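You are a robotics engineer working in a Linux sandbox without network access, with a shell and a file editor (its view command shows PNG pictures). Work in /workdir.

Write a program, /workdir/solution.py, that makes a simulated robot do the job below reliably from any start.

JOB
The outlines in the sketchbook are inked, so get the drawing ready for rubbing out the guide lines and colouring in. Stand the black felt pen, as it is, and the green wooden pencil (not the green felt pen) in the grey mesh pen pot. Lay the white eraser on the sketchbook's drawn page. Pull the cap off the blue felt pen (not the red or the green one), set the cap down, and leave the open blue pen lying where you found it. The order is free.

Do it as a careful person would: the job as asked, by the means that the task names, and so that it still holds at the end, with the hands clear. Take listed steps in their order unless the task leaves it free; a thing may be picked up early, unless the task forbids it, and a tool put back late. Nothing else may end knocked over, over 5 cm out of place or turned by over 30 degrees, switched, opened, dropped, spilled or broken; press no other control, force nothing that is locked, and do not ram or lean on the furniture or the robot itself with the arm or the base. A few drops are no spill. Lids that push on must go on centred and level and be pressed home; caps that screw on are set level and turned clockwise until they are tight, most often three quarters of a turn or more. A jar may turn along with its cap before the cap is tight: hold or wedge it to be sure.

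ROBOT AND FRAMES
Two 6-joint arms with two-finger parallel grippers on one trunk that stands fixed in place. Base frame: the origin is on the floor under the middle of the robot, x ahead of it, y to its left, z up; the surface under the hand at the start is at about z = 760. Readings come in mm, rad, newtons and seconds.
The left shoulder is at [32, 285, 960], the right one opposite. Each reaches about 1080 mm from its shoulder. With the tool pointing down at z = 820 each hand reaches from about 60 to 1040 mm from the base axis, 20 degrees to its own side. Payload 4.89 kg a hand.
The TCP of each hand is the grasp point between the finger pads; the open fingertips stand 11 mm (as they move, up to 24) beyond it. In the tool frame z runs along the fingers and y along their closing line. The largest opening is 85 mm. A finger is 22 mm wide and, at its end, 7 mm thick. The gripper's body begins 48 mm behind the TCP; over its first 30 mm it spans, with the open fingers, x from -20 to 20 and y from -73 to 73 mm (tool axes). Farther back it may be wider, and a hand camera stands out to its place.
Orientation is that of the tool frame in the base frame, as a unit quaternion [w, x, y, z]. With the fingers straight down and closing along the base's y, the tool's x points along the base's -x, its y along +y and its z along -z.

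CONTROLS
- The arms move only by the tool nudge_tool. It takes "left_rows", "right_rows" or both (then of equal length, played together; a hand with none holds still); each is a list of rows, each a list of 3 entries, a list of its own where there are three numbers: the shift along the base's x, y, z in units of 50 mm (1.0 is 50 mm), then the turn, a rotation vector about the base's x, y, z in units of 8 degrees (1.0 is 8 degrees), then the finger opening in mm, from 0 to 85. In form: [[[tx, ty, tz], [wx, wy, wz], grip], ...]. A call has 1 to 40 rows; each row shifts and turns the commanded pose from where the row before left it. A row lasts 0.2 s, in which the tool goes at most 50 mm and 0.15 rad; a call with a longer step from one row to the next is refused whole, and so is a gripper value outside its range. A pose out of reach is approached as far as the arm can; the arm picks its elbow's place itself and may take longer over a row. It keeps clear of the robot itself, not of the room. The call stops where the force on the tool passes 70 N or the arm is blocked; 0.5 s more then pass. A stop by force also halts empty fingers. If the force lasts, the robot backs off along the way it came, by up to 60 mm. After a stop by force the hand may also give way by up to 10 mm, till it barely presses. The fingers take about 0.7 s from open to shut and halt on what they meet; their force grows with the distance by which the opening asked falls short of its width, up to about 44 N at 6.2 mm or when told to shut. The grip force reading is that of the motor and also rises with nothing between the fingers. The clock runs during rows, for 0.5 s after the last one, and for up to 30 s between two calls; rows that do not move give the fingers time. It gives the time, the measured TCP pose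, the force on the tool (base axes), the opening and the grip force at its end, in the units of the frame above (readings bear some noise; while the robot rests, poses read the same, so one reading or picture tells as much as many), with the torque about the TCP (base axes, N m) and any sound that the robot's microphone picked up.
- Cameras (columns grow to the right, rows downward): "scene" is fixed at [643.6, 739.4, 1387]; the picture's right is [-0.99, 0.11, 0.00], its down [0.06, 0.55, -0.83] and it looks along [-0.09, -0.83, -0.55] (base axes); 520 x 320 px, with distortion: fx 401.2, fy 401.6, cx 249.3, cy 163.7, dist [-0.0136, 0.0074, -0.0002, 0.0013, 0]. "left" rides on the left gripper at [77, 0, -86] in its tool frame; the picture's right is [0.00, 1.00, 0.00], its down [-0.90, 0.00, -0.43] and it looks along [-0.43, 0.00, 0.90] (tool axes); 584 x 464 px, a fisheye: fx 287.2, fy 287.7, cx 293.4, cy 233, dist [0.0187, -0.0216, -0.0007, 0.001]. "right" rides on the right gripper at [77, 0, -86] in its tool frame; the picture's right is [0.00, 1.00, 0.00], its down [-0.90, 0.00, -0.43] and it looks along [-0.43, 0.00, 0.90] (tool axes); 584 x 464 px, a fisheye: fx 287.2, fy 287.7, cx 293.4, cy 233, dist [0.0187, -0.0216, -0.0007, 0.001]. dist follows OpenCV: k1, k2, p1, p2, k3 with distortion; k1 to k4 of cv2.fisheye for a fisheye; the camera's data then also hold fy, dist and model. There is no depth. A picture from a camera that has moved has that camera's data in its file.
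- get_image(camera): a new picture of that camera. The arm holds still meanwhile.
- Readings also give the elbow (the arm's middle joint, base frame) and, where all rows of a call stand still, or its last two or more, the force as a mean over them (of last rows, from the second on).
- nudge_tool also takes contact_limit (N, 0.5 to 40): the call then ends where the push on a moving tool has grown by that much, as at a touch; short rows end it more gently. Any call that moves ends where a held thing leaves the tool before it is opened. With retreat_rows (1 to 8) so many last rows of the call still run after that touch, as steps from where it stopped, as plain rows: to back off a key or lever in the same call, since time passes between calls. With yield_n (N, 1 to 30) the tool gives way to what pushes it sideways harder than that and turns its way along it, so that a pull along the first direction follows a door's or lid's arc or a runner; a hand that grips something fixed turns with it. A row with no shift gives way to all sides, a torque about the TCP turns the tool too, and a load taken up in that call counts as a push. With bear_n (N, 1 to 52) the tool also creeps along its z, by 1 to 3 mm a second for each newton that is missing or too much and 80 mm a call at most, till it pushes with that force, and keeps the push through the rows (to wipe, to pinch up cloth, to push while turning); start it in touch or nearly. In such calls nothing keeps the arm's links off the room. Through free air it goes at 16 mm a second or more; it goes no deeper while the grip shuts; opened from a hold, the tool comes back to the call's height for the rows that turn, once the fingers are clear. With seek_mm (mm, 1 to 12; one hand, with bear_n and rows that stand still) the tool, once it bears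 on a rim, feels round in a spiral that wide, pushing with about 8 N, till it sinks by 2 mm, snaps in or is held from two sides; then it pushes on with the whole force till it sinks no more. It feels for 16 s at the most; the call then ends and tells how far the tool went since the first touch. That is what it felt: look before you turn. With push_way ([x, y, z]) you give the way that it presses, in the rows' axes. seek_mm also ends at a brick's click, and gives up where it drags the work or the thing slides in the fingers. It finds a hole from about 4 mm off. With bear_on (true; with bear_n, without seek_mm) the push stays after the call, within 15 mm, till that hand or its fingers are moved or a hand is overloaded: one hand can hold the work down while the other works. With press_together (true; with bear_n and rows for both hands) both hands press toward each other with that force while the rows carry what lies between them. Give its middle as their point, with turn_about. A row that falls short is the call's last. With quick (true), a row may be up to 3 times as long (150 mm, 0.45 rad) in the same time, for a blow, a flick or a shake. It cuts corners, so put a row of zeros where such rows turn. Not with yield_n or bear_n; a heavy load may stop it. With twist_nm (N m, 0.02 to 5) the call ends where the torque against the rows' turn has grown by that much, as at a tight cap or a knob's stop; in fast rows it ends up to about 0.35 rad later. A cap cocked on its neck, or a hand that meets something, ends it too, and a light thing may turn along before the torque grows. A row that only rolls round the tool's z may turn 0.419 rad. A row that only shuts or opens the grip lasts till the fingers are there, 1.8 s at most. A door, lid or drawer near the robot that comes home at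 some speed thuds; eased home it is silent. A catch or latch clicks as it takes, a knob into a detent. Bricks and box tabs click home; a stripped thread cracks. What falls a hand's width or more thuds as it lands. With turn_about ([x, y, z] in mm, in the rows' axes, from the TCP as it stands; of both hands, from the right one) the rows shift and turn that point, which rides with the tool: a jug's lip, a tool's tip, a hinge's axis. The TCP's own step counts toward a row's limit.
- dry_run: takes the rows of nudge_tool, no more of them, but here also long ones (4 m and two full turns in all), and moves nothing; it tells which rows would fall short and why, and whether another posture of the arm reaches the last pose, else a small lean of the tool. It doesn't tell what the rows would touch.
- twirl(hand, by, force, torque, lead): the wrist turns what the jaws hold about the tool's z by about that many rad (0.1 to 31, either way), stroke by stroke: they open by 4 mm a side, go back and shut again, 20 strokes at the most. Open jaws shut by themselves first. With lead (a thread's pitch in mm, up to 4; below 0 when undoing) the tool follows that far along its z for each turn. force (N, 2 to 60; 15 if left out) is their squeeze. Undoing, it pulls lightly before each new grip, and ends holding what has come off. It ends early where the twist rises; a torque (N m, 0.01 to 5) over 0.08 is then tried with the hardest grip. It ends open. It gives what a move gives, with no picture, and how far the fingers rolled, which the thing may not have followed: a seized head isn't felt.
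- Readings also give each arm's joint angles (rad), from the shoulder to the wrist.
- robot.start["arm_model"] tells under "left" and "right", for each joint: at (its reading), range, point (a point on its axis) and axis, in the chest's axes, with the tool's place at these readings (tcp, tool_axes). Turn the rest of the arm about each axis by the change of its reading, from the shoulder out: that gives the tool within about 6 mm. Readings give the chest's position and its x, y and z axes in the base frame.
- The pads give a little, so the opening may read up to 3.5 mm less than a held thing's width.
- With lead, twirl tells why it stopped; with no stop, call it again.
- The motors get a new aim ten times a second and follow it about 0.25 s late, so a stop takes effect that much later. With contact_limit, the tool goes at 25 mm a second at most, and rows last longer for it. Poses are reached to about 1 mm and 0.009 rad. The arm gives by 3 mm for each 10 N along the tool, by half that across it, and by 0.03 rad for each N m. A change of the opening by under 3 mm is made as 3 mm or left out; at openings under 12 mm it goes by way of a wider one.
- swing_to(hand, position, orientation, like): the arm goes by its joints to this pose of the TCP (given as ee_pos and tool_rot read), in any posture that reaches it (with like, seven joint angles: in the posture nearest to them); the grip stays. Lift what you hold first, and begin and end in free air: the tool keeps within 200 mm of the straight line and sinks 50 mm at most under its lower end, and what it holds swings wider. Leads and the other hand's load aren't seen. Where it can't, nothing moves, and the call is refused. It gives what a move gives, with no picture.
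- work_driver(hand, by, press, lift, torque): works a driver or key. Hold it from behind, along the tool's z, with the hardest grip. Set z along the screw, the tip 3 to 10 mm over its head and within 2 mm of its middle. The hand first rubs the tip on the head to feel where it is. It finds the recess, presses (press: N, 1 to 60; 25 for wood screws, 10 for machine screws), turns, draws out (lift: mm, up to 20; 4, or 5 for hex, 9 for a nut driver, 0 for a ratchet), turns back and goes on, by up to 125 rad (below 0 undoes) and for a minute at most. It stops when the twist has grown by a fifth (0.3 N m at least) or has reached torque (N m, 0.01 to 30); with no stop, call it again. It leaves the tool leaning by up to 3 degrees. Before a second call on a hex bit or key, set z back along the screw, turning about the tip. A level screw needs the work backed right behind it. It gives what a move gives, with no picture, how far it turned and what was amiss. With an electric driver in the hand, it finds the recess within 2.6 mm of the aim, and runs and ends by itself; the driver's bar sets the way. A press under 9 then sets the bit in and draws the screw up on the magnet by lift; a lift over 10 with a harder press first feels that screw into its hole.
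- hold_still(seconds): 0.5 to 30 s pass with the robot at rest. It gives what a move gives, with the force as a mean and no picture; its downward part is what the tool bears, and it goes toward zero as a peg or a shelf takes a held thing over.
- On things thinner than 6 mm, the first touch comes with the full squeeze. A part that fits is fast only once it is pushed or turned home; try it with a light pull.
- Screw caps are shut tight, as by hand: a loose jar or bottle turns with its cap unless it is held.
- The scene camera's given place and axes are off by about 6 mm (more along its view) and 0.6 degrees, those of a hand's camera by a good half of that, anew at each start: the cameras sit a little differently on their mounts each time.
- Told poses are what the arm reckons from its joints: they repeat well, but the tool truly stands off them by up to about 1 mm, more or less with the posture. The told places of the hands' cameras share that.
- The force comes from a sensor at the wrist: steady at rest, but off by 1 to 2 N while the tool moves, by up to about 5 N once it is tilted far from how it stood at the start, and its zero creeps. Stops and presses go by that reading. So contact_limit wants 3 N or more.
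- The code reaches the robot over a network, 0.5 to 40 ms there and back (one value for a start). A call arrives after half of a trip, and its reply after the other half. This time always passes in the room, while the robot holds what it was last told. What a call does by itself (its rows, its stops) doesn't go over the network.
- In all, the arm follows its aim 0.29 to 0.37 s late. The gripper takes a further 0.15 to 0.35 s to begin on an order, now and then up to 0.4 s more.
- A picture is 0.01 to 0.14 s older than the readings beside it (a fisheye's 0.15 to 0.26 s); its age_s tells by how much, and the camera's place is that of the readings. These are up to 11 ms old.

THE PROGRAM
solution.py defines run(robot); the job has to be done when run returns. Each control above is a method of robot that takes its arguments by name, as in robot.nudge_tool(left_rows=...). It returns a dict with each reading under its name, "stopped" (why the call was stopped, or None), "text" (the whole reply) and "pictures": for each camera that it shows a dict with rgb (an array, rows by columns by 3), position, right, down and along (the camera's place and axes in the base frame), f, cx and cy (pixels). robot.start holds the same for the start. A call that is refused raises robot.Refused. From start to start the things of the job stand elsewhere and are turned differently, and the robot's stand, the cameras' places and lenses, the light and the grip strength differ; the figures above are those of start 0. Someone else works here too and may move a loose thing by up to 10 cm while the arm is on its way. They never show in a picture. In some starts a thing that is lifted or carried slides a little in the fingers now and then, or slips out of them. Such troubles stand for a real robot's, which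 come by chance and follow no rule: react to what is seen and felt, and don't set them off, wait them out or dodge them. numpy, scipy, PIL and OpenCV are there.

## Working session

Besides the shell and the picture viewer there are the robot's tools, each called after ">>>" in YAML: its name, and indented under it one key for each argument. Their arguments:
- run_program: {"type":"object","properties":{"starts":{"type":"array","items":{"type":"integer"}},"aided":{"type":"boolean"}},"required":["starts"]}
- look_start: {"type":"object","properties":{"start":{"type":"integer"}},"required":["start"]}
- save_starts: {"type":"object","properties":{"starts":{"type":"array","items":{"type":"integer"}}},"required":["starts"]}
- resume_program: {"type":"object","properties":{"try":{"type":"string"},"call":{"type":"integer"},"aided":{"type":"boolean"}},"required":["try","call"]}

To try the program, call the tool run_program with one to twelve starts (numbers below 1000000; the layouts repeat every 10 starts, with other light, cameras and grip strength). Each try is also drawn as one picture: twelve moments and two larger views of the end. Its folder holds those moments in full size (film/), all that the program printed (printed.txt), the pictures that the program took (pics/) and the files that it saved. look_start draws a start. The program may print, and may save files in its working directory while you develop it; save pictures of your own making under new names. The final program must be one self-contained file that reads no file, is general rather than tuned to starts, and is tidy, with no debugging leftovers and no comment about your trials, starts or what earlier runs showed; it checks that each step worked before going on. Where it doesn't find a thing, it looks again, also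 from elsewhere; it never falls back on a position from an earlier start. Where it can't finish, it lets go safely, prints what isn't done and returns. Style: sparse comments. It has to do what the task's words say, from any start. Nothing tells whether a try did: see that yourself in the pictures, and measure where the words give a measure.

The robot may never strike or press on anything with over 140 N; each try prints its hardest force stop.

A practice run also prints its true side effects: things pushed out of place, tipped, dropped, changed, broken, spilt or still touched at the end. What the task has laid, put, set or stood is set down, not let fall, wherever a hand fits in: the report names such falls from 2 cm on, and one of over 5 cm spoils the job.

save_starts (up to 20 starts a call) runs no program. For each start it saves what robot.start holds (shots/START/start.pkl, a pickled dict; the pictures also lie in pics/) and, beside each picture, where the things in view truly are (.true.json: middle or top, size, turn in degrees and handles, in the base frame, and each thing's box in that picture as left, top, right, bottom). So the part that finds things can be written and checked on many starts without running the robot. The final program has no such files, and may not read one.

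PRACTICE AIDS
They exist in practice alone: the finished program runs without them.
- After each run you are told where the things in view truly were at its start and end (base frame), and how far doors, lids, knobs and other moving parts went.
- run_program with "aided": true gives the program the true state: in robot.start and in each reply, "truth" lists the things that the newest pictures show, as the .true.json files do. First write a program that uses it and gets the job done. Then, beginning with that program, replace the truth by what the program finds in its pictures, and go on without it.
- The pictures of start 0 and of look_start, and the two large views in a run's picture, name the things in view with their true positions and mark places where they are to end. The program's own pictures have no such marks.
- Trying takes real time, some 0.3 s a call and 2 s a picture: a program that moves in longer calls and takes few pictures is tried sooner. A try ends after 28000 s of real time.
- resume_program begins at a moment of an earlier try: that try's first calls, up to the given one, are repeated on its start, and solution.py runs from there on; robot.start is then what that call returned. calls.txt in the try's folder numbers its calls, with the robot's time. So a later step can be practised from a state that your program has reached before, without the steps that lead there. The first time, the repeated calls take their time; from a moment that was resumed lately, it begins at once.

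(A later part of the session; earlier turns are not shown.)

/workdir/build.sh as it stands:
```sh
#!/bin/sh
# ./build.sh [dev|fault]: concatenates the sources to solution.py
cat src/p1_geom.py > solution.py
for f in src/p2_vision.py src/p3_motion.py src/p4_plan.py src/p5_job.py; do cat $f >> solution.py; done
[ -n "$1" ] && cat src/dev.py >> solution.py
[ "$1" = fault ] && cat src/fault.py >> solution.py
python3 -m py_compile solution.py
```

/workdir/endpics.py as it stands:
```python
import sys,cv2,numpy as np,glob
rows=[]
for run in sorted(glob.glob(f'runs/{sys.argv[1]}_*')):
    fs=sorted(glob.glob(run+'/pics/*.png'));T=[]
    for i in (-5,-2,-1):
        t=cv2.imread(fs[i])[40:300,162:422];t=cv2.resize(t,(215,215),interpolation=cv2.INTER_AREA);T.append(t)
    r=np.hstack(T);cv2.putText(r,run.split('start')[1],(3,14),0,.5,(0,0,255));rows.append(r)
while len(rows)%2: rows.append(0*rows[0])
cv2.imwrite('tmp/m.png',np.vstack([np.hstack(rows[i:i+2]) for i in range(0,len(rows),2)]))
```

>>> run_program:
  starts: [70,71,72,75,76,79]
  aided: true

```text
start 70: the program ran to its end; ended at 424 s after 186 calls; force stops 0; side effects: none; picture: runs/015_start70/film.png
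truly, at the start (base frame, mm): felt pen middle [868.0, -109.0, 781.0], turned -137.0 degrees; pen pot top [625.0, 204.0, 764.0], turned 10.0 degrees; drawing pencil middle [555.0, -400.0, 764.0], turned -90.0 degrees; eraser middle [546.0, 220.0, 766.0], turned -78.0 degrees; sketchbook middle [924.0, -126.0, 770.0], turned -111.0 degrees; felt pen middle [621.0, -49.0, 765.0], turned 0.0 degrees; pen pot middle [625.0, 204.0, 809.0], turned 10.0 degrees; pen cap middle [781.0, -232.0, 765.0], turned -43.0 degrees; paint jar lid middle [838.0, -302.0, 799.0], turned -73.0 degrees; pen cap middle [621.0, 19.0, 765.0], turned 0.0 degrees; red paint jar middle [838.0, -302.0, 781.0], turned -73.0 degrees; paint jar lid middle [871.0, -320.0, 799.0], turned -113.0 degrees; violet paint jar middle [871.0, -320.0, 781.0], turned -113.0 degrees; mobile phone middle [830.0, -467.0, 765.0], turned -127.0 degrees; paint jar lid middle [907.0, -336.0, 766.0], turned -70.0 degrees; white paint jar middle [935.0, -354.0, 781.0], turned 178.0 degrees
truly, at the end (base frame, mm): felt pen middle [634.0, 204.0, 825.0], turned 3.0 degrees; pen pot top [625.0, 204.0, 764.0], turned 10.0 degrees; drawing pencil middle [640.0, 218.0, 838.0], turned 41.0 degrees; eraser middle [924.0, -116.0, 782.0], turned -171.0 degrees; sketchbook middle [924.0, -126.0, 770.0], turned -111.0 degrees; felt pen middle [626.0, -49.0, 764.0], turned 179.0 degrees; pen pot middle [625.0, 204.0, 809.0], turned 10.0 degrees; water spray trigger middle [740.0, -700.0, 940.0], turned to -0.0 degrees (shut 0.0, open 20.0); water spray middle [735.0, -730.0, 872.0], turned -100.0 degrees; mobile phone middle [830.0, -467.0, 765.0], turned -127.0 degrees
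truly, parts that move: lamp head turns from 0 (shut) to 75 (open) degrees: -0 at the start, -0 to -0 on the way, -0 at the end; painted page turns from 0 (shut) to 181 (open) degrees: -0 at the start, -0 to -0 on the way, -0 at the end; second page turns from 0 (shut) to 181 (open) degrees: -0 at the start, -0 to -0 on the way, -0 at the end; third page turns from 0 (shut) to 181 (open) degrees: -0 at the start, -0 to -0 on the way, -0 at the end; water spray trigger turns from 0 (shut) to 20 (open) degrees: -0 at the start, -0 to -0 on the way, -0 at the end
setup: the eraser is no longer where it was
rolled 180
Done.

start 71: the program ran to its end; ended at 374 s after 165 calls; force stops 0; side effects: none; picture: runs/015_start71/film.png
truly, at the start (base frame, mm): felt pen middle [868.0, -109.0, 781.0], turned -137.0 degrees; pen pot top [664.0, 430.0, 764.0], turned 151.0 degrees; drawing pencil middle [555.0, -400.0, 764.0], turned -90.0 degrees; eraser middle [610.0, 284.0, 766.0], turned -134.0 degrees; sketchbook middle [924.0, -126.0, 770.0], turned -111.0 degrees; felt pen middle [621.0, -49.0, 765.0], turned 0.0 degrees; paint jar lid middle [838.0, -302.0, 799.0], turned -73.0 degrees; pen pot middle [664.0, 430.0, 809.0], turned 151.0 degrees; paint jar lid middle [871.0, -320.0, 799.0], turned -113.0 degrees; red paint jar middle [838.0, -302.0, 781.0], turned -73.0 degrees; pen cap middle [781.0, -232.0, 765.0], turned -43.0 degrees; violet paint jar middle [871.0, -320.0, 781.0], turned -113.0 degrees; mobile phone middle [830.0, -467.0, 765.0], turned -127.0 degrees; lamp head middle [1024.0, -402.0, 1002.0], turned to -0.0 degrees (shut 0.0, open 75.0); paint jar lid middle [907.0, -336.0, 766.0], turned -70.0 degrees; white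 paint jar middle [935.0, -354.0, 781.0], turned 178.0 degrees
truly, at the end (base frame, mm): felt pen middle [670.0, 438.0, 826.0], turned -18.0 degrees; pen pot top [664.0, 430.0, 764.0], turned 151.0 degrees; drawing pencil middle [683.0, 430.0, 837.0], turned 60.0 degrees; eraser middle [925.0, -121.0, 782.0], turned 9.0 degrees; sketchbook middle [924.0, -126.0, 770.0], turned -111.0 degrees; felt pen middle [626.0, -49.0, 764.0], turned 179.0 degrees; pen pot middle [664.0, 430.0, 809.0], turned 151.0 degrees; water spray trigger middle [740.0, -700.0, 940.0], turned to -0.0 degrees (shut 0.0, open 20.0); water spray middle [735.0, -730.0, 872.0], turned -100.0 degrees; mobile phone middle [830.0, -467.0, 765.0], turned -127.0 degrees
truly, parts that move: lamp head turns from 0 (shut) to 75 (open) degrees: -0 at the start, -0 to -0 on the way, -0 at the end; painted page turns from 0 (shut) to 181 (open) degrees: -0 at the start, -0 to -0 on the way, -0 at the end; third page turns from 0 (shut) to 181 (open) degrees: -0 at the start, -0 to -0 on the way, -0 at the end; second page turns from 0 (shut) to 181 (open) degrees: -0 at the start, -0 to -0 on the way, -0 at the end; water spray trigger turns from 0 (shut) to 20 (open) degrees: -0 at the start, -0 to -0 on the way, -0 at the end
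setup: the eraser slipped out of the left hand
setup: the right hand was stopped: stopped in row 7 (right hand): the held thing left the tool; the commanded pose is now the measured one
Done.

start 72: the program ran to its end; ended at 416 s after 181 calls; force stops 0; side effects: none; picture: runs/015_start72/film.png
truly, at the start (base frame, mm): felt pen middle [918.0, -59.0, 781.0], turned -137.0 degrees; pen pot top [652.0, 204.0, 764.0], turned -172.0 degrees; drawing pencil middle [605.0, -350.0, 764.0], turned -90.0 degrees; eraser middle [745.0, 145.0, 766.0], turned 175.0 degrees; sketchbook middle [974.0, -76.0, 770.0], turned -111.0 degrees; felt pen middle [671.0, 1.0, 765.0], turned 0.0 degrees; pen pot middle [652.0, 204.0, 809.0], turned -172.0 degrees; pen cap middle [671.0, 69.0, 765.0], turned 0.0 degrees; pen cap middle [831.0, -182.0, 765.0], turned -43.0 degrees; paint jar lid middle [888.0, -252.0, 799.0], turned -73.0 degrees; red paint jar middle [888.0, -252.0, 781.0], turned -73.0 degrees; paint jar lid middle [921.0, -270.0, 799.0], turned -113.0 degrees; violet paint jar middle [921.0, -270.0, 781.0], turned -113.0 degrees; mobile phone middle [880.0, -417.0, 765.0], turned -127.0 degrees; paint jar lid middle [957.0, -286.0, 766.0], turned -70.0 degrees
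truly, at the end (base frame, mm): felt pen middle [655.0, 213.0, 826.0], turned -7.0 degrees; pen pot top [652.0, 204.0, 764.0], turned -172.0 degrees; drawing pencil middle [670.0, 214.0, 838.0], turned 90.0 degrees; eraser middle [976.0, -70.0, 787.0], turned -152.0 degrees; sketchbook middle [974.0, -76.0, 770.0], turned -111.0 degrees; felt pen middle [674.0, 1.0, 765.0], turned 179.0 degrees; water spray trigger middle [790.0, -650.0, 940.0], turned to -0.0 degrees (shut 0.0, open 20.0); pen pot middle [652.0, 204.0, 809.0], turned -172.0 degrees; water spray middle [785.0, -680.0, 872.0], turned -100.0 degrees
truly, parts that move: water spray trigger turns from 0 (shut) to 20 (open) degrees: -0 at the start, -0 to -0 on the way, -0 at the end; lamp head turns from 0 (shut) to 75 (open) degrees: -0 at the start, -0 to -0 on the way, -0 at the end; painted page turns from 0 (shut) to 181 (open) degrees: -0 at the start, -0 to -0 on the way, -0 at the end; second page turns from 0 (shut) to 181 (open) degrees: -0 at the start, -0 to -0 on the way, -0 at the end; third page turns from 0 (shut) to 181 (open) degrees: -0 at the start, -0 to -0 on the way, -0 at the end
rolled 90
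Done.

start 75: the program ran to its end; ended at 514 s after 216 calls; force stops 0; side effects: none; picture: runs/015_start75/film.png
truly, at the start (base frame, mm): felt pen middle [918.0, -9.0, 781.0], turned -137.0 degrees; pen pot top [818.0, 474.0, 764.0], turned 62.0 degrees; drawing pencil middle [605.0, -300.0, 764.0], turned -90.0 degrees; eraser middle [671.0, 195.0, 766.0], turned 37.0 degrees; sketchbook middle [974.0, -26.0, 770.0], turned -111.0 degrees; felt pen middle [671.0, 51.0, 765.0], turned 0.0 degrees; paint jar lid middle [888.0, -202.0, 799.0], turned -73.0 degrees; pen cap middle [831.0, -132.0, 765.0], turned -43.0 degrees; red paint jar middle [888.0, -202.0, 781.0], turned -73.0 degrees; paint jar lid middle [921.0, -220.0, 799.0], turned -113.0 degrees; mobile phone middle [880.0, -367.0, 765.0], turned -127.0 degrees; violet paint jar middle [921.0, -220.0, 781.0], turned -113.0 degrees; pen cap middle [671.0, 119.0, 765.0], turned 0.0 degrees; water spray trigger middle [790.0, -600.0, 940.0], turned to -0.0 degrees (shut 0.0, open 20.0); paint jar lid middle [957.0, -236.0, 766.0], turned -70.0 degrees; white paint jar middle [985.0, -254.0, 781.0], turned 178.0 degrees
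truly, at the end (base frame, mm): felt pen middle [832.0, 481.0, 825.0], turned 20.0 degrees; pen pot top [825.0, 475.0, 764.0], turned 58.0 degrees; drawing pencil middle [852.0, 480.0, 845.0], turned 78.0 degrees; eraser middle [977.0, -13.0, 782.0], turned -111.0 degrees; sketchbook middle [974.0, -26.0, 770.0], turned -111.0 degrees; felt pen middle [677.0, 51.0, 764.0], turned 178.0 degrees; water spray trigger middle [790.0, -600.0, 940.0], turned to -0.0 degrees (shut 0.0, open 20.0); water spray middle [785.0, -630.0, 872.0], turned -100.0 degrees; pen pot middle [825.0, 475.0, 809.0], turned 58.0 degrees
truly, parts that move: water spray trigger turns from 0 (shut) to 20 (open) degrees: -0 at the start, -0 to -0 on the way, -0 at the end; lamp head turns from 0 (shut) to 75 (open) degrees: -0 at the start, -0 to -0 on the way, -0 at the end; painted page turns from 0 (shut) to 181 (open) degrees: -0 at the start, -0 to -0 on the way, -0 at the end; second page turns from 0 (shut) to 181 (open) degrees: -0 at the start, -0 to -0 on the way, -0 at the end; third page turns from 0 (shut) to 181 (open) degrees: -0 at the start, -0 to -0 on the way, -0 at the end
rolled 180
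upturned eraser
laid [-44.  41.   6.] 70
Done.

start 76: the program ran to its end; ended at 392 s after 173 calls; force stops 0; side effects: none; picture: runs/015_start76/film.png
truly, at the start (base frame, mm): felt pen middle [868.0, -59.0, 781.0], turned -137.0 degrees; pen pot top [617.0, 471.0, 764.0], turned -17.0 degrees; drawing pencil middle [555.0, -350.0, 764.0], turned -90.0 degrees; eraser middle [561.0, 215.0, 766.0], turned 163.0 degrees; sketchbook middle [924.0, -76.0, 770.0], turned -111.0 degrees; felt pen middle [621.0, 1.0, 765.0], turned 0.0 degrees; pen pot middle [617.0, 471.0, 809.0], turned -17.0 degrees; pen cap middle [781.0, -182.0, 765.0], turned -43.0 degrees; paint jar lid middle [838.0, -252.0, 799.0], turned -73.0 degrees; red paint jar middle [838.0, -252.0, 781.0], turned -73.0 degrees; pen cap middle [621.0, 69.0, 765.0], turned 0.0 degrees; paint jar lid middle [871.0, -270.0, 799.0], turned -113.0 degrees; violet paint jar middle [871.0, -270.0, 781.0], turned -113.0 degrees; mobile phone middle [830.0, -417.0, 765.0], turned -127.0 degrees; paint palette middle [863.0, 172.0, 764.0], turned -90.0 degrees; paint jar lid middle [907.0, -286.0, 766.0], turned -70.0 degrees
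truly, at the end (base frame, mm): felt pen middle [622.0, 479.0, 825.0], turned -65.0 degrees; pen pot top [617.0, 471.0, 764.0], turned -17.0 degrees; drawing pencil middle [636.0, 474.0, 837.0], turned -13.0 degrees; eraser middle [924.0, -67.0, 782.0], turned 28.0 degrees; sketchbook middle [924.0, -76.0, 770.0], turned -111.0 degrees; felt pen middle [623.0, 2.0, 764.0], turned 179.0 degrees; pen pot middle [617.0, 471.0, 809.0], turned -17.0 degrees; water spray trigger middle [740.0, -650.0, 940.0], turned to -0.0 degrees (shut 0.0, open 20.0); water spray middle [735.0, -680.0, 872.0], turned -100.0 degrees; mobile phone middle [830.0, -417.0, 765.0], turned -127.0 degrees
truly, parts that move: water spray trigger turns from 0 (shut) to 20 (open) degrees: -0 at the start, -0 to -0 on the way, -0 at the end; lamp head turns from 0 (shut) to 75 (open) degrees: -0 at the start, -0 to -0 on the way, -0 at the end; painted page turns from 0 (shut) to 181 (open) degrees: -0 at the start, -0 to -0 on the way, -0 at the end; third page turns from 0 (shut) to 181 (open) degrees: -0 at the start, -0 to -0 on the way, -0 at the end; second page turns from 0 (shut) to 181 (open) degrees: -0 at the start, -0 to -0 on the way, -0 at the end
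rolled 180
Done.

start 79: the program ran to its end; ended at 502 s after 219 calls; force stops 0; side effects: none; picture: runs/015_start79/film.png
truly, at the start (base frame, mm): felt pen middle [918.0, -109.0, 781.0], turned -137.0 degrees; pen pot top [718.0, 476.0, 764.0], turned 104.0 degrees; drawing pencil middle [605.0, -400.0, 764.0], turned -90.0 degrees; eraser middle [750.0, -139.0, 766.0], turned -26.0 degrees; sketchbook middle [974.0, -126.0, 770.0], turned -111.0 degrees; felt pen middle [671.0, -49.0, 765.0], turned 0.0 degrees; pen cap middle [671.0, 19.0, 765.0], turned 0.0 degrees; paint jar lid middle [888.0, -302.0, 799.0], turned -73.0 degrees; water spray trigger middle [790.0, -700.0, 940.0], turned to -0.0 degrees (shut 0.0, open 20.0); paint jar lid middle [921.0, -320.0, 799.0], turned -113.0 degrees; red paint jar middle [888.0, -302.0, 781.0], turned -73.0 degrees; mobile phone middle [880.0, -467.0, 765.0], turned -127.0 degrees; pen cap middle [831.0, -232.0, 765.0], turned -43.0 degrees; pen pot middle [718.0, 476.0, 809.0], turned 104.0 degrees; violet paint jar middle [921.0, -320.0, 781.0], turned -113.0 degrees; lamp head middle [1074.0, -402.0, 1002.0], turned to -0.0 degrees (shut 0.0, open 75.0)
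truly, at the end (base frame, mm): felt pen middle [726.0, 479.0, 825.0], turned -28.0 degrees; pen pot top [718.0, 476.0, 764.0], turned 104.0 degrees; drawing pencil middle [737.0, 469.0, 837.0], turned 101.0 degrees; eraser middle [942.0, -112.0, 787.0], turned -110.0 degrees; sketchbook middle [974.0, -126.0, 770.0], turned -111.0 degrees; felt pen middle [675.0, -49.0, 764.0], turned 178.0 degrees; pen pot middle [718.0, 476.0, 809.0], turned 104.0 degrees; water spray trigger middle [790.0, -700.0, 940.0], turned to -0.0 degrees (shut 0.0, open 20.0)
truly, parts that move: water spray trigger turns from 0 (shut) to 20 (open) degrees: -0 at the start, -0 to -0 on the way, -0 at the end; lamp head turns from 0 (shut) to 75 (open) degrees: -0 at the start, -0 to -0 on the way, -0 at the end; painted page turns from 0 (shut) to 181 (open) degrees: -0 at the start, -0 to -0 on the way, -0 at the end; second page turns from 0 (shut) to 181 (open) degrees: -0 at the start, -0 to -0 on the way, -0 at the end; third page turns from 0 (shut) to 181 (open) degrees: -0 at the start, -0 to -0 on the way, -0 at the end; phone volume key slides from 0 (shut) to 1 (open) mm: -0 at the start, -0 to -0 on the way, -0 at the end
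setup: the eraser is no longer where it was
setup: the eraser slipped out of the right hand
rolled 90
eraser on its edge
laid [-34. -54.  11.] -8
Done.
```

```bash
cd /workdir && ./build.sh && cmp solution.py tmp/solution_v014.py && echo same
```

```text
same
```

>>> run_program:
  starts: [23570,681921,14402,537763,90014,356125,748886,62237,915548,283059,470311,8802]

```text
start 23570: the program ran to its end; ended at 324 s after 136 calls; force stops 0; side effects: none; picture: runs/016_start23570/film.png
truly, at the start (base frame, mm): felt pen middle [868.0, -109.0, 781.0], turned -137.0 degrees; pen pot top [625.0, 204.0, 764.0], turned 10.0 degrees; drawing pencil middle [555.0, -400.0, 764.0], turned -90.0 degrees; eraser middle [546.0, 220.0, 766.0], turned -78.0 degrees; sketchbook middle [924.0, -126.0, 770.0], turned -111.0 degrees; felt pen middle [621.0, -48.0, 765.0], turned 0.0 degrees; pen pot middle [625.0, 204.0, 809.0], turned 10.0 degrees; pen cap middle [621.0, 19.0, 765.0], turned 0.0 degrees; pen cap middle [781.0, -232.0, 765.0], turned -43.0 degrees; paint jar lid middle [838.0, -302.0, 799.0], turned -73.0 degrees; red paint jar middle [838.0, -302.0, 781.0], turned -73.0 degrees; paint jar lid middle [871.0, -319.0, 799.0], turned -113.0 degrees; violet paint jar middle [871.0, -319.0, 781.0], turned -113.0 degrees; mobile phone middle [830.0, -467.0, 765.0], turned -127.0 degrees; paint palette middle [863.0, 122.0, 764.0], turned -90.0 degrees
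truly, at the end (base frame, mm): felt pen middle [631.0, 211.0, 825.0], turned 4.0 degrees; pen pot top [625.0, 204.0, 764.0], turned 10.0 degrees; drawing pencil middle [644.0, 206.0, 837.0], turned 131.0 degrees; eraser middle [926.0, -117.0, 782.0], turned 8.0 degrees; sketchbook middle [924.0, -126.0, 770.0], turned -111.0 degrees; felt pen middle [621.0, -49.0, 765.0], turned -2.0 degrees; pen pot middle [625.0, 204.0, 809.0], turned 10.0 degrees; water spray trigger middle [740.0, -700.0, 940.0], turned to -0.0 degrees (shut 0.0, open 20.0); water spray middle [735.0, -730.0, 872.0], turned -100.0 degrees; mobile phone middle [830.0, -467.0, 765.0], turned -127.0 degrees
truly, parts that move: lamp head turns from 0 (shut) to 75 (open) degrees: -0 at the start, -0 to -0 on the way, -0 at the end; painted page turns from 0 (shut) to 181 (open) degrees: -0 at the start, -0 to -0 on the way, -0 at the end; second page turns from 0 (shut) to 181 (open) degrees: -0 at the start, -0 to -0 on the way, -0 at the end; third page turns from 0 (shut) to 181 (open) degrees: -0 at the start, -0 to -0 on the way, -0 at the end; water spray trigger turns from 0 (shut) to 20 (open) degrees: -0 at the start, -0 to -0 on the way, -0 at the end
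laying the eraser on the page: the eraser slipped out of the right hand
Done.

start 681921: the program ran to its end; ended at 334 s after 148 calls; force stops 0; side effects: none; picture: runs/016_start681921/film.png
truly, at the start (base frame, mm): felt pen middle [868.0, -109.0, 781.0], turned -137.0 degrees; pen pot top [664.0, 430.0, 764.0], turned 151.0 degrees; drawing pencil middle [555.0, -400.0, 764.0], turned -90.0 degrees; eraser middle [610.0, 284.0, 766.0], turned -134.0 degrees; sketchbook middle [924.0, -126.0, 770.0], turned -111.0 degrees; felt pen middle [621.0, -49.0, 765.0], turned 0.0 degrees; pen pot middle [664.0, 430.0, 809.0], turned 151.0 degrees; paint jar lid middle [838.0, -302.0, 799.0], turned -73.0 degrees; pen cap middle [781.0, -232.0, 765.0], turned -43.0 degrees; ruler middle [880.0, 545.0, 761.0], turned -2.0 degrees; red paint jar middle [838.0, -302.0, 781.0], turned -73.0 degrees; paint jar lid middle [871.0, -320.0, 799.0], turned -113.0 degrees; pen cap middle [977.0, 332.0, 765.0], turned 172.0 degrees; violet paint jar middle [871.0, -320.0, 781.0], turned -113.0 degrees; felt pen middle [986.0, 399.0, 765.0], turned 172.0 degrees; mobile phone middle [830.0, -467.0, 765.0], turned -127.0 degrees
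truly, at the end (base frame, mm): felt pen middle [681.0, 442.0, 832.0], turned -3.0 degrees; pen pot top [664.0, 430.0, 764.0], turned 151.0 degrees; drawing pencil middle [683.0, 431.0, 837.0], turned 2.0 degrees; eraser middle [913.0, -114.0, 782.0], turned -171.0 degrees; sketchbook middle [924.0, -126.0, 770.0], turned -111.0 degrees; felt pen middle [617.0, -48.0, 765.0], turned 178.0 degrees; pen pot middle [664.0, 430.0, 809.0], turned 151.0 degrees; water spray middle [735.0, -730.0, 872.0], turned -100.0 degrees; mobile phone middle [830.0, -467.0, 765.0], turned -127.0 degrees
truly, parts that move: painted page turns from 0 (shut) to 181 (open) degrees: -0 at the start, -0 to -0 on the way, -0 at the end; second page turns from 0 (shut) to 181 (open) degrees: -0 at the start, -0 to -0 on the way, -0 at the end; third page turns from 0 (shut) to 181 (open) degrees: -0 at the start, -0 to -0 on the way, -0 at the end; water spray trigger turns from 0 (shut) to 20 (open) degrees: -0 at the start, -0 to -0 on the way, -0 at the end
standing the pencil in the pot: the pot is no longer where it was
Done.

start 14402: the program ran to its end; ended at 298 s after 124 calls; force stops 0; side effects: none; picture: runs/016_start14402/film.png
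truly, at the start (base frame, mm): felt pen middle [918.0, -59.0, 781.0], turned -137.0 degrees; pen pot top [652.0, 204.0, 764.0], turned -172.0 degrees; drawing pencil middle [605.0, -350.0, 764.0], turned -90.0 degrees; eraser middle [745.0, 145.0, 766.0], turned 175.0 degrees; sketchbook middle [974.0, -76.0, 770.0], turned -111.0 degrees; felt pen middle [671.0, 1.0, 765.0], turned 0.0 degrees; pen pot middle [652.0, 204.0, 809.0], turned -172.0 degrees; pen cap middle [831.0, -182.0, 765.0], turned -43.0 degrees; pen cap middle [671.0, 69.0, 765.0], turned 0.0 degrees; paint jar lid middle [888.0, -252.0, 799.0], turned -73.0 degrees; red paint jar middle [888.0, -252.0, 781.0], turned -73.0 degrees; paint palette middle [913.0, 172.0, 764.0], turned -90.0 degrees; paint jar lid middle [921.0, -270.0, 799.0], turned -113.0 degrees; violet paint jar middle [921.0, -270.0, 781.0], turned -113.0 degrees; mobile phone middle [880.0, -417.0, 765.0], turned -127.0 degrees
truly, at the end (base frame, mm): felt pen middle [660.0, 207.0, 825.0], turned -8.0 degrees; pen pot top [652.0, 204.0, 764.0], turned -172.0 degrees; drawing pencil middle [660.0, 222.0, 837.0], turned 21.0 degrees; eraser middle [980.0, -64.0, 782.0], turned 109.0 degrees; sketchbook middle [974.0, -76.0, 770.0], turned -111.0 degrees; felt pen middle [668.0, 2.0, 765.0], turned -1.0 degrees; water spray trigger middle [790.0, -650.0, 940.0], turned to -0.0 degrees (shut 0.0, open 20.0); pen pot middle [652.0, 204.0, 809.0], turned -172.0 degrees; water spray middle [785.0, -680.0, 872.0], turned -100.0 degrees
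truly, parts that move: water spray trigger turns from 0 (shut) to 20 (open) degrees: -0 at the start, -0 to -0 on the way, -0 at the end; painted page turns from 0 (shut) to 181 (open) degrees: -0 at the start, -0 to -0 on the way, -0 at the end; second page turns from 0 (shut) to 181 (open) degrees: -0 at the start, -0 to -0 on the way, -0 at the end; third page turns from 0 (shut) to 181 (open) degrees: -0 at the start, -0 to -0 on the way, -0 at the end
Done.

start 537763: the program ran to its end; ended at 284 s after 126 calls; force stops 0; side effects: none; picture: runs/016_start537763/film.png
truly, at the start (base frame, mm): felt pen middle [918.0, -59.0, 781.0], turned -137.0 degrees; pen pot top [848.0, 423.0, 764.0], turned -161.0 degrees; drawing pencil middle [605.0, -350.0, 764.0], turned -90.0 degrees; eraser middle [799.0, -72.0, 766.0], turned -95.0 degrees; sketchbook middle [974.0, -76.0, 770.0], turned -111.0 degrees; felt pen middle [671.0, 1.0, 765.0], turned 0.0 degrees; paint jar lid middle [888.0, -252.0, 799.0], turned -73.0 degrees; pen cap middle [671.0, 69.0, 765.0], turned 0.0 degrees; pen cap middle [831.0, -182.0, 765.0], turned -43.0 degrees; red paint jar middle [888.0, -252.0, 781.0], turned -73.0 degrees; paint jar lid middle [921.0, -270.0, 799.0], turned -113.0 degrees; violet paint jar middle [921.0, -270.0, 781.0], turned -113.0 degrees; mobile phone middle [880.0, -417.0, 765.0], turned -127.0 degrees; pen pot middle [848.0, 423.0, 809.0], turned -161.0 degrees; paint palette middle [913.0, 172.0, 764.0], turned -90.0 degrees; paint jar lid middle [957.0, -286.0, 766.0], turned -70.0 degrees
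truly, at the end (base frame, mm): felt pen middle [869.0, 431.0, 833.0], turned -28.0 degrees; pen pot top [848.0, 423.0, 764.0], turned -161.0 degrees; drawing pencil middle [849.0, 439.0, 836.0], turned 132.0 degrees; eraser middle [975.0, -72.0, 782.0], turned -152.0 degrees; sketchbook middle [974.0, -76.0, 770.0], turned -111.0 degrees; felt pen middle [667.0, 2.0, 764.0], turned -2.0 degrees; water spray trigger middle [790.0, -650.0, 940.0], turned to -0.0 degrees (shut 0.0, open 20.0); water spray middle [785.0, -680.0, 872.0], turned -100.0 degrees; pen pot middle [848.0, 423.0, 809.0], turned -161.0 degrees
truly, parts that move: water spray trigger turns from 0 (shut) to 20 (open) degrees: -0 at the start, -0 to -0 on the way, -0 at the end; painted page turns from 0 (shut) to 181 (open) degrees: -0 at the start, -0 to -0 on the way, -0 at the end; second page turns from 0 (shut) to 181 (open) degrees: -0 at the start, -0 to -0 on the way, -0 at the end; third page turns from 0 (shut) to 181 (open) degrees: -0 at the start, -0 to -0 on the way, -0 at the end
laying the eraser on the page: the eraser is no longer where it was
Done.

start 90014: the program ran to its end; ended at 371 s after 161 calls; force stops 0; side effects: none; picture: runs/016_start90014/film.png
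truly, at the start (base frame, mm): felt pen middle [918.0, -9.0, 781.0], turned -137.0 degrees; pen pot top [619.0, 275.0, 764.0], turned -84.0 degrees; drawing pencil middle [605.0, -300.0, 764.0], turned -90.0 degrees; eraser middle [763.0, 264.0, 766.0], turned -81.0 degrees; sketchbook middle [974.0, -26.0, 770.0], turned -111.0 degrees; felt pen middle [671.0, 51.0, 765.0], turned 0.0 degrees; pen pot middle [619.0, 275.0, 809.0], turned -84.0 degrees; pen cap middle [671.0, 119.0, 765.0], turned 0.0 degrees; paint palette middle [913.0, 222.0, 764.0], turned -90.0 degrees; pen cap middle [831.0, -132.0, 765.0], turned -43.0 degrees; paint jar lid middle [888.0, -202.0, 799.0], turned -73.0 degrees
truly, at the end (base frame, mm): felt pen middle [631.0, 283.0, 828.0], turned 3.0 degrees; pen pot top [619.0, 275.0, 764.0], turned -84.0 degrees; drawing pencil middle [633.0, 278.0, 840.0], turned -39.0 degrees; eraser middle [978.0, -15.0, 782.0], turned -72.0 degrees; sketchbook middle [974.0, -26.0, 770.0], turned -111.0 degrees; felt pen middle [673.0, 52.0, 765.0], turned 178.0 degrees; pen pot middle [619.0, 275.0, 809.0], turned -84.0 degrees; water spray trigger middle [790.0, -600.0, 940.0], turned to -0.0 degrees (shut 0.0, open 20.0); water spray middle [785.0, -630.0, 872.0], turned -100.0 degrees
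truly, parts that move: water spray trigger turns from 0 (shut) to 20 (open) degrees: -0 at the start, -0 to -0 on the way, -0 at the end; painted page turns from 0 (shut) to 181 (open) degrees: -0 at the start, -0 to -0 on the way, -0 at the end; second page turns from 0 (shut) to 181 (open) degrees: -0 at the start, -0 to -0 on the way, -0 at the end; third page turns from 0 (shut) to 181 (open) degrees: -0 at the start, -0 to -0 on the way, -0 at the end
laying the eraser on the page: the eraser is no longer where it was
standing the pencil in the pot: the pot is no longer where it was
Done.

start 356125: the program ran to its end; ended at 297 s after 122 calls; force stops 0; side effects: none; picture: runs/016_start356125/film.png
truly, at the start (base frame, mm): felt pen middle [918.0, -9.0, 781.0], turned -137.0 degrees; pen pot top [818.0, 474.0, 764.0], turned 62.0 degrees; drawing pencil middle [605.0, -300.0, 764.0], turned -90.0 degrees; eraser middle [671.0, 195.0, 766.0], turned 37.0 degrees; sketchbook middle [974.0, -26.0, 770.0], turned -111.0 degrees; felt pen middle [671.0, 51.0, 765.0], turned 0.0 degrees; pen pot middle [818.0, 474.0, 809.0], turned 62.0 degrees; pen cap middle [671.0, 119.0, 765.0], turned 0.0 degrees; paint palette middle [913.0, 222.0, 764.0], turned -90.0 degrees; pen cap middle [831.0, -132.0, 765.0], turned -43.0 degrees; paint jar lid middle [888.0, -202.0, 799.0], turned -73.0 degrees; red paint jar middle [888.0, -202.0, 781.0], turned -73.0 degrees; paint jar lid middle [921.0, -220.0, 799.0], turned -113.0 degrees; violet paint jar middle [921.0, -220.0, 781.0], turned -113.0 degrees; paint jar lid middle [1017.0, 131.0, 799.0], turned -82.0 degrees; pen cap middle [1027.0, 432.0, 765.0], turned 172.0 degrees
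truly, at the end (base frame, mm): felt pen middle [826.0, 474.0, 825.0], turned -19.0 degrees; pen pot top [818.0, 474.0, 764.0], turned 62.0 degrees; drawing pencil middle [843.0, 485.0, 844.0], turned -27.0 degrees; eraser middle [969.0, -19.0, 782.0], turned 28.0 degrees; sketchbook middle [974.0, -26.0, 770.0], turned -111.0 degrees; felt pen middle [676.0, 50.0, 764.0], turned 179.0 degrees; water spray middle [785.0, -630.0, 872.0], turned -100.0 degrees; pen pot middle [818.0, 474.0, 809.0], turned 62.0 degrees
truly, parts that move: water spray trigger turns from 0 (shut) to 20 (open) degrees: -0 at the start, -0 to -0 on the way, -0 at the end; painted page turns from 0 (shut) to 181 (open) degrees: -0 at the start, -0 to -0 on the way, -0 at the end; second page turns from 0 (shut) to 181 (open) degrees: -0 at the start, -0 to -0 on the way, -0 at the end; third page turns from 0 (shut) to 181 (open) degrees: -0 at the start, -0 to -0 on the way, -0 at the end
Done.

start 748886: the program ran to its end; ended at 281 s after 117 calls; force stops 0; side effects: none; picture: runs/016_start748886/film.png
truly, at the start (base frame, mm): felt pen middle [868.0, -59.0, 781.0], turned -137.0 degrees; pen pot top [617.0, 471.0, 764.0], turned -17.0 degrees; drawing pencil middle [555.0, -350.0, 764.0], turned -90.0 degrees; eraser middle [561.0, 215.0, 766.0], turned 163.0 degrees; sketchbook middle [924.0, -76.0, 770.0], turned -111.0 degrees; felt pen middle [621.0, 1.0, 765.0], turned 0.0 degrees; pen pot middle [617.0, 471.0, 809.0], turned -17.0 degrees; paint jar lid middle [838.0, -252.0, 799.0], turned -73.0 degrees; pen cap middle [781.0, -182.0, 765.0], turned -43.0 degrees; red paint jar middle [838.0, -252.0, 781.0], turned -73.0 degrees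; paint jar lid middle [871.0, -270.0, 799.0], turned -113.0 degrees; violet paint jar middle [871.0, -270.0, 781.0], turned -113.0 degrees; pen cap middle [621.0, 69.0, 765.0], turned 0.0 degrees; paint jar lid middle [907.0, -286.0, 766.0], turned -70.0 degrees; mobile phone middle [830.0, -417.0, 765.0], turned -127.0 degrees; lamp head middle [1024.0, -352.0, 1002.0], turned to -0.0 degrees (shut 0.0, open 75.0)
truly, at the end (base frame, mm): felt pen middle [621.0, 478.0, 825.0], turned -9.0 degrees; pen pot top [617.0, 471.0, 764.0], turned -17.0 degrees; drawing pencil middle [634.0, 478.0, 837.0], turned 61.0 degrees; eraser middle [920.0, -67.0, 782.0], turned -172.0 degrees; sketchbook middle [924.0, -76.0, 770.0], turned -111.0 degrees; felt pen middle [626.0, 1.0, 764.0], turned 179.0 degrees; pen pot middle [617.0, 471.0, 809.0], turned -17.0 degrees; water spray trigger middle [740.0, -650.0, 940.0], turned to -0.0 degrees (shut 0.0, open 20.0); water spray middle [735.0, -680.0, 872.0], turned -100.0 degrees; mobile phone middle [830.0, -417.0, 765.0], turned -127.0 degrees
truly, parts that move: lamp head turns from 0 (shut) to 75 (open) degrees: -0 at the start, -0 to -0 on the way, -0 at the end; water spray trigger turns from 0 (shut) to 20 (open) degrees: -0 at the start, -0 to -0 on the way, -0 at the end; painted page turns from 0 (shut) to 181 (open) degrees: -0 at the start, -0 to -0 on the way, -0 at the end; second page turns from 0 (shut) to 181 (open) degrees: -0 at the start, -0 to -0 on the way, -0 at the end; third page turns from 0 (shut) to 181 (open) degrees: -0 at the start, -0 to -0 on the way, -0 at the end
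Done.

start 62237: the program ran to its end; ended at 331 s after 136 calls; force stops 0; side effects: none; picture: runs/016_start62237/film.png
truly, at the start (base frame, mm): felt pen middle [968.0, -9.0, 781.0], turned -137.0 degrees; pen pot top [730.0, 505.0, 764.0], turned 140.0 degrees; drawing pencil middle [655.0, -300.0, 764.0], turned -90.0 degrees; eraser middle [780.0, -40.0, 766.0], turned 71.0 degrees; sketchbook middle [1024.0, -26.0, 770.0], turned -111.0 degrees; felt pen middle [721.0, 51.0, 765.0], turned 0.0 degrees; pen cap middle [721.0, 119.0, 765.0], turned 0.0 degrees; pen pot middle [730.0, 505.0, 809.0], turned 140.0 degrees; pen cap middle [881.0, -132.0, 765.0], turned -43.0 degrees; paint jar lid middle [938.0, -202.0, 799.0], turned -73.0 degrees
truly, at the end (base frame, mm): felt pen middle [749.0, 512.0, 831.0], turned -29.0 degrees; pen pot top [730.0, 505.0, 764.0], turned 140.0 degrees; drawing pencil middle [757.0, 505.0, 845.0], turned 62.0 degrees; eraser middle [987.0, -24.0, 782.0], turned 29.0 degrees; sketchbook middle [1024.0, -26.0, 770.0], turned -111.0 degrees; felt pen middle [729.0, 51.0, 764.0], turned 178.0 degrees; pen pot middle [730.0, 505.0, 809.0], turned 140.0 degrees; water spray trigger middle [840.0, -600.0, 940.0], turned to -0.0 degrees (shut 0.0, open 20.0); water spray middle [835.0, -630.0, 872.0], turned -100.0 degrees
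truly, parts that move: water spray trigger turns from 0 (shut) to 20 (open) degrees: -0 at the start, -0 to -0 on the way, -0 at the end; painted page turns from 0 (shut) to 181 (open) degrees: -0 at the start, -0 to -0 on the way, -0 at the end; second page turns from 0 (shut) to 181 (open) degrees: -0 at the start, -0 to -0 on the way, -0 at the end; third page turns from 0 (shut) to 181 (open) degrees: -0 at the start, -0 to -0 on the way, -0 at the end; phone volume key slides from 0 (shut) to 1 (open) mm: -0 at the start, -0 to -0 on the way, -0 at the end
Done.

start 915548: the program ran to its end; ended at 281 s after 118 calls; force stops 0; side effects: none; picture: runs/016_start915548/film.png
truly, at the start (base frame, mm): felt pen middle [918.0, -59.0, 781.0], turned -137.0 degrees; pen pot top [661.0, 543.0, 764.0], turned -11.0 degrees; drawing pencil middle [605.0, -350.0, 764.0], turned -90.0 degrees; eraser middle [596.0, 99.0, 766.0], turned -39.0 degrees; sketchbook middle [974.0, -76.0, 770.0], turned -111.0 degrees; felt pen middle [671.0, 1.0, 765.0], turned 0.0 degrees; pen pot middle [661.0, 543.0, 809.0], turned -11.0 degrees; paint jar lid middle [888.0, -252.0, 799.0], turned -73.0 degrees; pen cap middle [831.0, -182.0, 765.0], turned -43.0 degrees; red paint jar middle [888.0, -252.0, 781.0], turned -73.0 degrees; paint jar lid middle [921.0, -270.0, 799.0], turned -113.0 degrees; mobile phone middle [880.0, -417.0, 765.0], turned -127.0 degrees; violet paint jar middle [921.0, -270.0, 781.0], turned -113.0 degrees; pen cap middle [671.0, 69.0, 765.0], turned 0.0 degrees; water spray trigger middle [790.0, -650.0, 940.0], turned to -0.0 degrees (shut 0.0, open 20.0); paint jar lid middle [957.0, -286.0, 766.0], turned -70.0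 degrees
truly, at the end (base frame, mm): felt pen middle [670.0, 544.0, 825.0], turned 37.0 degrees; pen pot top [661.0, 543.0, 764.0], turned -11.0 degrees; drawing pencil middle [680.0, 538.0, 837.0], turned 104.0 degrees; eraser middle [973.0, -71.0, 782.0], turned -151.0 degrees; sketchbook middle [974.0, -76.0, 770.0], turned -111.0 degrees; felt pen middle [676.0, 2.0, 764.0], turned 179.0 degrees; pen pot middle [661.0, 543.0, 809.0], turned -11.0 degrees; water spray middle [785.0, -680.0, 872.0], turned -100.0 degrees
truly, parts that move: water spray trigger turns from 0 (shut) to 20 (open) degrees: -0 at the start, -0 to -0 on the way, -0 at the end; lamp head turns from 0 (shut) to 75 (open) degrees: -0 at the start, -0 to -0 on the way, -0 at the end; painted page turns from 0 (shut) to 181 (open) degrees: -0 at the start, -0 to -0 on the way, -0 at the end; second page turns from 0 (shut) to 181 (open) degrees: -0 at the start, -0 to -0 on the way, -0 at the end; third page turns from 0 (shut) to 181 (open) degrees: -0 at the start, -0 to -0 on the way, -0 at the end
Done.

start 283059: the program ran to its end; ended at 265 s after 116 calls; force stops 0; side effects: none; picture: runs/016_start283059/film.png
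truly, at the start (base frame, mm): felt pen middle [918.0, -109.0, 781.0], turned -137.0 degrees; pen pot top [718.0, 476.0, 764.0], turned 104.0 degrees; drawing pencil middle [605.0, -400.0, 764.0], turned -90.0 degrees; eraser middle [750.0, -139.0, 766.0], turned -26.0 degrees; sketchbook middle [974.0, -126.0, 770.0], turned -111.0 degrees; felt pen middle [671.0, -49.0, 765.0], turned 0.0 degrees; paint jar lid middle [888.0, -302.0, 799.0], turned -73.0 degrees; red paint jar middle [888.0, -302.0, 781.0], turned -73.0 degrees; pen cap middle [831.0, -232.0, 765.0], turned -43.0 degrees; paint jar lid middle [921.0, -320.0, 799.0], turned -113.0 degrees; mobile phone middle [880.0, -467.0, 765.0], turned -127.0 degrees; violet paint jar middle [921.0, -320.0, 781.0], turned -113.0 degrees; pen pot middle [718.0, 476.0, 809.0], turned 104.0 degrees; pen cap middle [671.0, 19.0, 765.0], turned 0.0 degrees; water spray trigger middle [790.0, -700.0, 940.0], turned to -0.0 degrees (shut 0.0, open 20.0); paint jar lid middle [957.0, -336.0, 766.0], turned -70.0 degrees
truly, at the end (base frame, mm): felt pen middle [738.0, 482.0, 832.0], turned 18.0 degrees; pen pot top [718.0, 476.0, 764.0], turned 104.0 degrees; drawing pencil middle [737.0, 471.0, 837.0], turned 91.0 degrees; eraser middle [975.0, -113.0, 782.0], turned 8.0 degrees; sketchbook middle [974.0, -126.0, 770.0], turned -111.0 degrees; felt pen middle [674.0, -48.0, 764.0], turned 178.0 degrees; pen pot middle [718.0, 476.0, 809.0], turned 104.0 degrees; water spray trigger middle [790.0, -700.0, 940.0], turned to -0.0 degrees (shut 0.0, open 20.0)
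truly, parts that move: water spray trigger turns from 0 (shut) to 20 (open) degrees: -0 at the start, -0 to -0 on the way, -0 at the end; painted page turns from 0 (shut) to 181 (open) degrees: -0 at the start, -0 to -0 on the way, -0 at the end; second page turns from 0 (shut) to 181 (open) degrees: -0 at the start, -0 to -0 on the way, -0 at the end; third page turns from 0 (shut) to 181 (open) degrees: -0 at the start, -0 to -0 on the way, -0 at the end
Done.

start 470311: the program ran to its end; ended at 277 s after 117 calls; force stops 0; side effects: none; picture: runs/016_start470311/film.png
truly, at the start (base frame, mm): felt pen middle [868.0, -109.0, 781.0], turned -137.0 degrees; pen pot top [664.0, 430.0, 764.0], turned 151.0 degrees; drawing pencil middle [555.0, -400.0, 764.0], turned -90.0 degrees; eraser middle [610.0, 284.0, 766.0], turned -134.0 degrees; sketchbook middle [924.0, -126.0, 770.0], turned -111.0 degrees; felt pen middle [621.0, -49.0, 765.0], turned 0.0 degrees; pen pot middle [664.0, 430.0, 809.0], turned 151.0 degrees; paint jar lid middle [838.0, -302.0, 799.0], turned -73.0 degrees; pen cap middle [781.0, -232.0, 765.0], turned -43.0 degrees; red paint jar middle [838.0, -302.0, 781.0], turned -73.0 degrees; paint jar lid middle [871.0, -320.0, 799.0], turned -113.0 degrees; violet paint jar middle [871.0, -320.0, 781.0], turned -113.0 degrees; paint jar lid middle [907.0, -336.0, 766.0], turned -70.0 degrees; lamp head middle [1024.0, -402.0, 1002.0], turned to -0.0 degrees (shut 0.0, open 75.0); pen cap middle [621.0, 19.0, 765.0], turned 0.0 degrees; painted page middle [922.0, -118.0, 776.0], turned to -0.0 degrees (shut 0.0, open 181.0)
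truly, at the end (base frame, mm): felt pen middle [671.0, 437.0, 825.0], turned -5.0 degrees; pen pot top [664.0, 430.0, 764.0], turned 151.0 degrees; drawing pencil middle [684.0, 429.0, 837.0], turned 58.0 degrees; eraser middle [925.0, -111.0, 782.0], turned -170.0 degrees; sketchbook middle [924.0, -126.0, 770.0], turned -111.0 degrees; felt pen middle [626.0, -48.0, 765.0], turned 179.0 degrees; pen pot middle [664.0, 430.0, 809.0], turned 151.0 degrees; water spray trigger middle [740.0, -700.0, 940.0], turned to -0.0 degrees (shut 0.0, open 20.0); water spray middle [735.0, -730.0, 872.0], turned -100.0 degrees; mobile phone middle [830.0, -467.0, 765.0], turned -127.0 degrees
truly, parts that move: lamp head turns from 0 (shut) to 75 (open) degrees: -0 at the start, -0 to -0 on the way, -0 at the end; painted page turns from 0 (shut) to 181 (open) degrees: -0 at the start, -0 to -0 on the way, -0 at the end; second page turns from 0 (shut) to 181 (open) degrees: -0 at the start, -0 to -0 on the way, -0 at the end; third page turns from 0 (shut) to 181 (open) degrees: -0 at the start, -0 to -0 on the way, -0 at the end; water spray trigger turns from 0 (shut) to 20 (open) degrees: -0 at the start, -0 to -0 on the way, -0 at the end
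Done.

start 8802: the program ran to its end; ended at 333 s after 141 calls; force stops 0; side effects: none; picture: runs/016_start8802/film.png
truly, at the start (base frame, mm): felt pen middle [918.0, -59.0, 781.0], turned -137.0 degrees; pen pot top [652.0, 204.0, 764.0], turned -172.0 degrees; drawing pencil middle [605.0, -350.0, 764.0], turned -90.0 degrees; eraser middle [745.0, 145.0, 766.0], turned 175.0 degrees; sketchbook middle [974.0, -76.0, 770.0], turned -111.0 degrees; felt pen middle [671.0, 1.0, 765.0], turned 0.0 degrees; pen pot middle [652.0, 204.0, 809.0], turned -172.0 degrees; pen cap middle [671.0, 69.0, 765.0], turned 0.0 degrees; pen cap middle [831.0, -182.0, 765.0], turned -43.0 degrees; paint jar lid middle [888.0, -252.0, 799.0], turned -73.0 degrees; red paint jar middle [888.0, -252.0, 781.0], turned -73.0 degrees; paint jar lid middle [921.0, -270.0, 799.0], turned -113.0 degrees; violet paint jar middle [921.0, -270.0, 781.0], turned -113.0 degrees; mobile phone middle [880.0, -417.0, 765.0], turned -127.0 degrees; paint palette middle [913.0, 172.0, 764.0], turned -90.0 degrees; paint jar lid middle [957.0, -286.0, 766.0], turned -70.0 degrees
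truly, at the end (base frame, mm): felt pen middle [658.0, 209.0, 825.0], turned 0.0 degrees; pen pot top [652.0, 204.0, 764.0], turned -172.0 degrees; drawing pencil middle [674.0, 207.0, 839.0], turned 73.0 degrees; eraser middle [979.0, -66.0, 782.0], turned -51.0 degrees; sketchbook middle [974.0, -76.0, 770.0], turned -111.0 degrees; felt pen middle [678.0, 3.0, 764.0], turned 178.0 degrees; water spray trigger middle [790.0, -650.0, 940.0], turned to -0.0 degrees (shut 0.0, open 20.0); pen pot middle [652.0, 204.0, 809.0], turned -172.0 degrees; water spray middle [785.0, -680.0, 872.0], turned -100.0 degrees
truly, parts that move: water spray trigger turns from 0 (shut) to 20 (open) degrees: -0 at the start, -0 to -0 on the way, -0 at the end; lamp head turns from 0 (shut) to 75 (open) degrees: -0 at the start, -0 to -0 on the way, -0 at the end; painted page turns from 0 (shut) to 181 (open) degrees: -0 at the start, -0 to -0 on the way, -0 at the end; second page turns from 0 (shut) to 181 (open) degrees: -0 at the start, -0 to -0 on the way, -0 at the end; third page turns from 0 (shut) to 181 (open) degrees: -0 at the start, -0 to -0 on the way, -0 at the end
laying the eraser on the page: the eraser is no longer where it was
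Done.
```

```bash
cd /workdir && python3 endpics.py 016 && cp tmp/m.png tmp/end016.png && for r in 681921 90014; do ls runs/016_start$r/pics/*.png | sed 's/.*\///; s/.png//' | tr '\n' ' '; echo; done
```

```text
000_left 000_right 000_scene 002_right 004_right 007_left 011_left 013_left 017_right 021_right 046_right 049_left 051_left 053_right 057_right 074_left 077_left 081_left 084_right 086_left 091_right 101_right 104_right 106_left 108_left 110_right 114_right 129_left 136_left 138_left 141_left 143_left 145_left 149_left 154_left 157_left 161_left 163_left 165_right 167_left 170_right 172_right 174_left 176_left 
000_left 000_right 000_scene 002_right 004_right 007_left 011_left 013_left 016_left 021_right 053_left 055_left 058_right 063_left 079_right 081_right 088_left 090_right 092_left 096_left 098_right 100_left 104_left 109_right 119_right 121_right 124_left 126_right 129_right 145_left 147_left 150_left 157_left 159_left 161_left 164_left 166_left 169_left 175_left 177_left 181_left 183_left 186_left 188_right 190_right 192_left 
```

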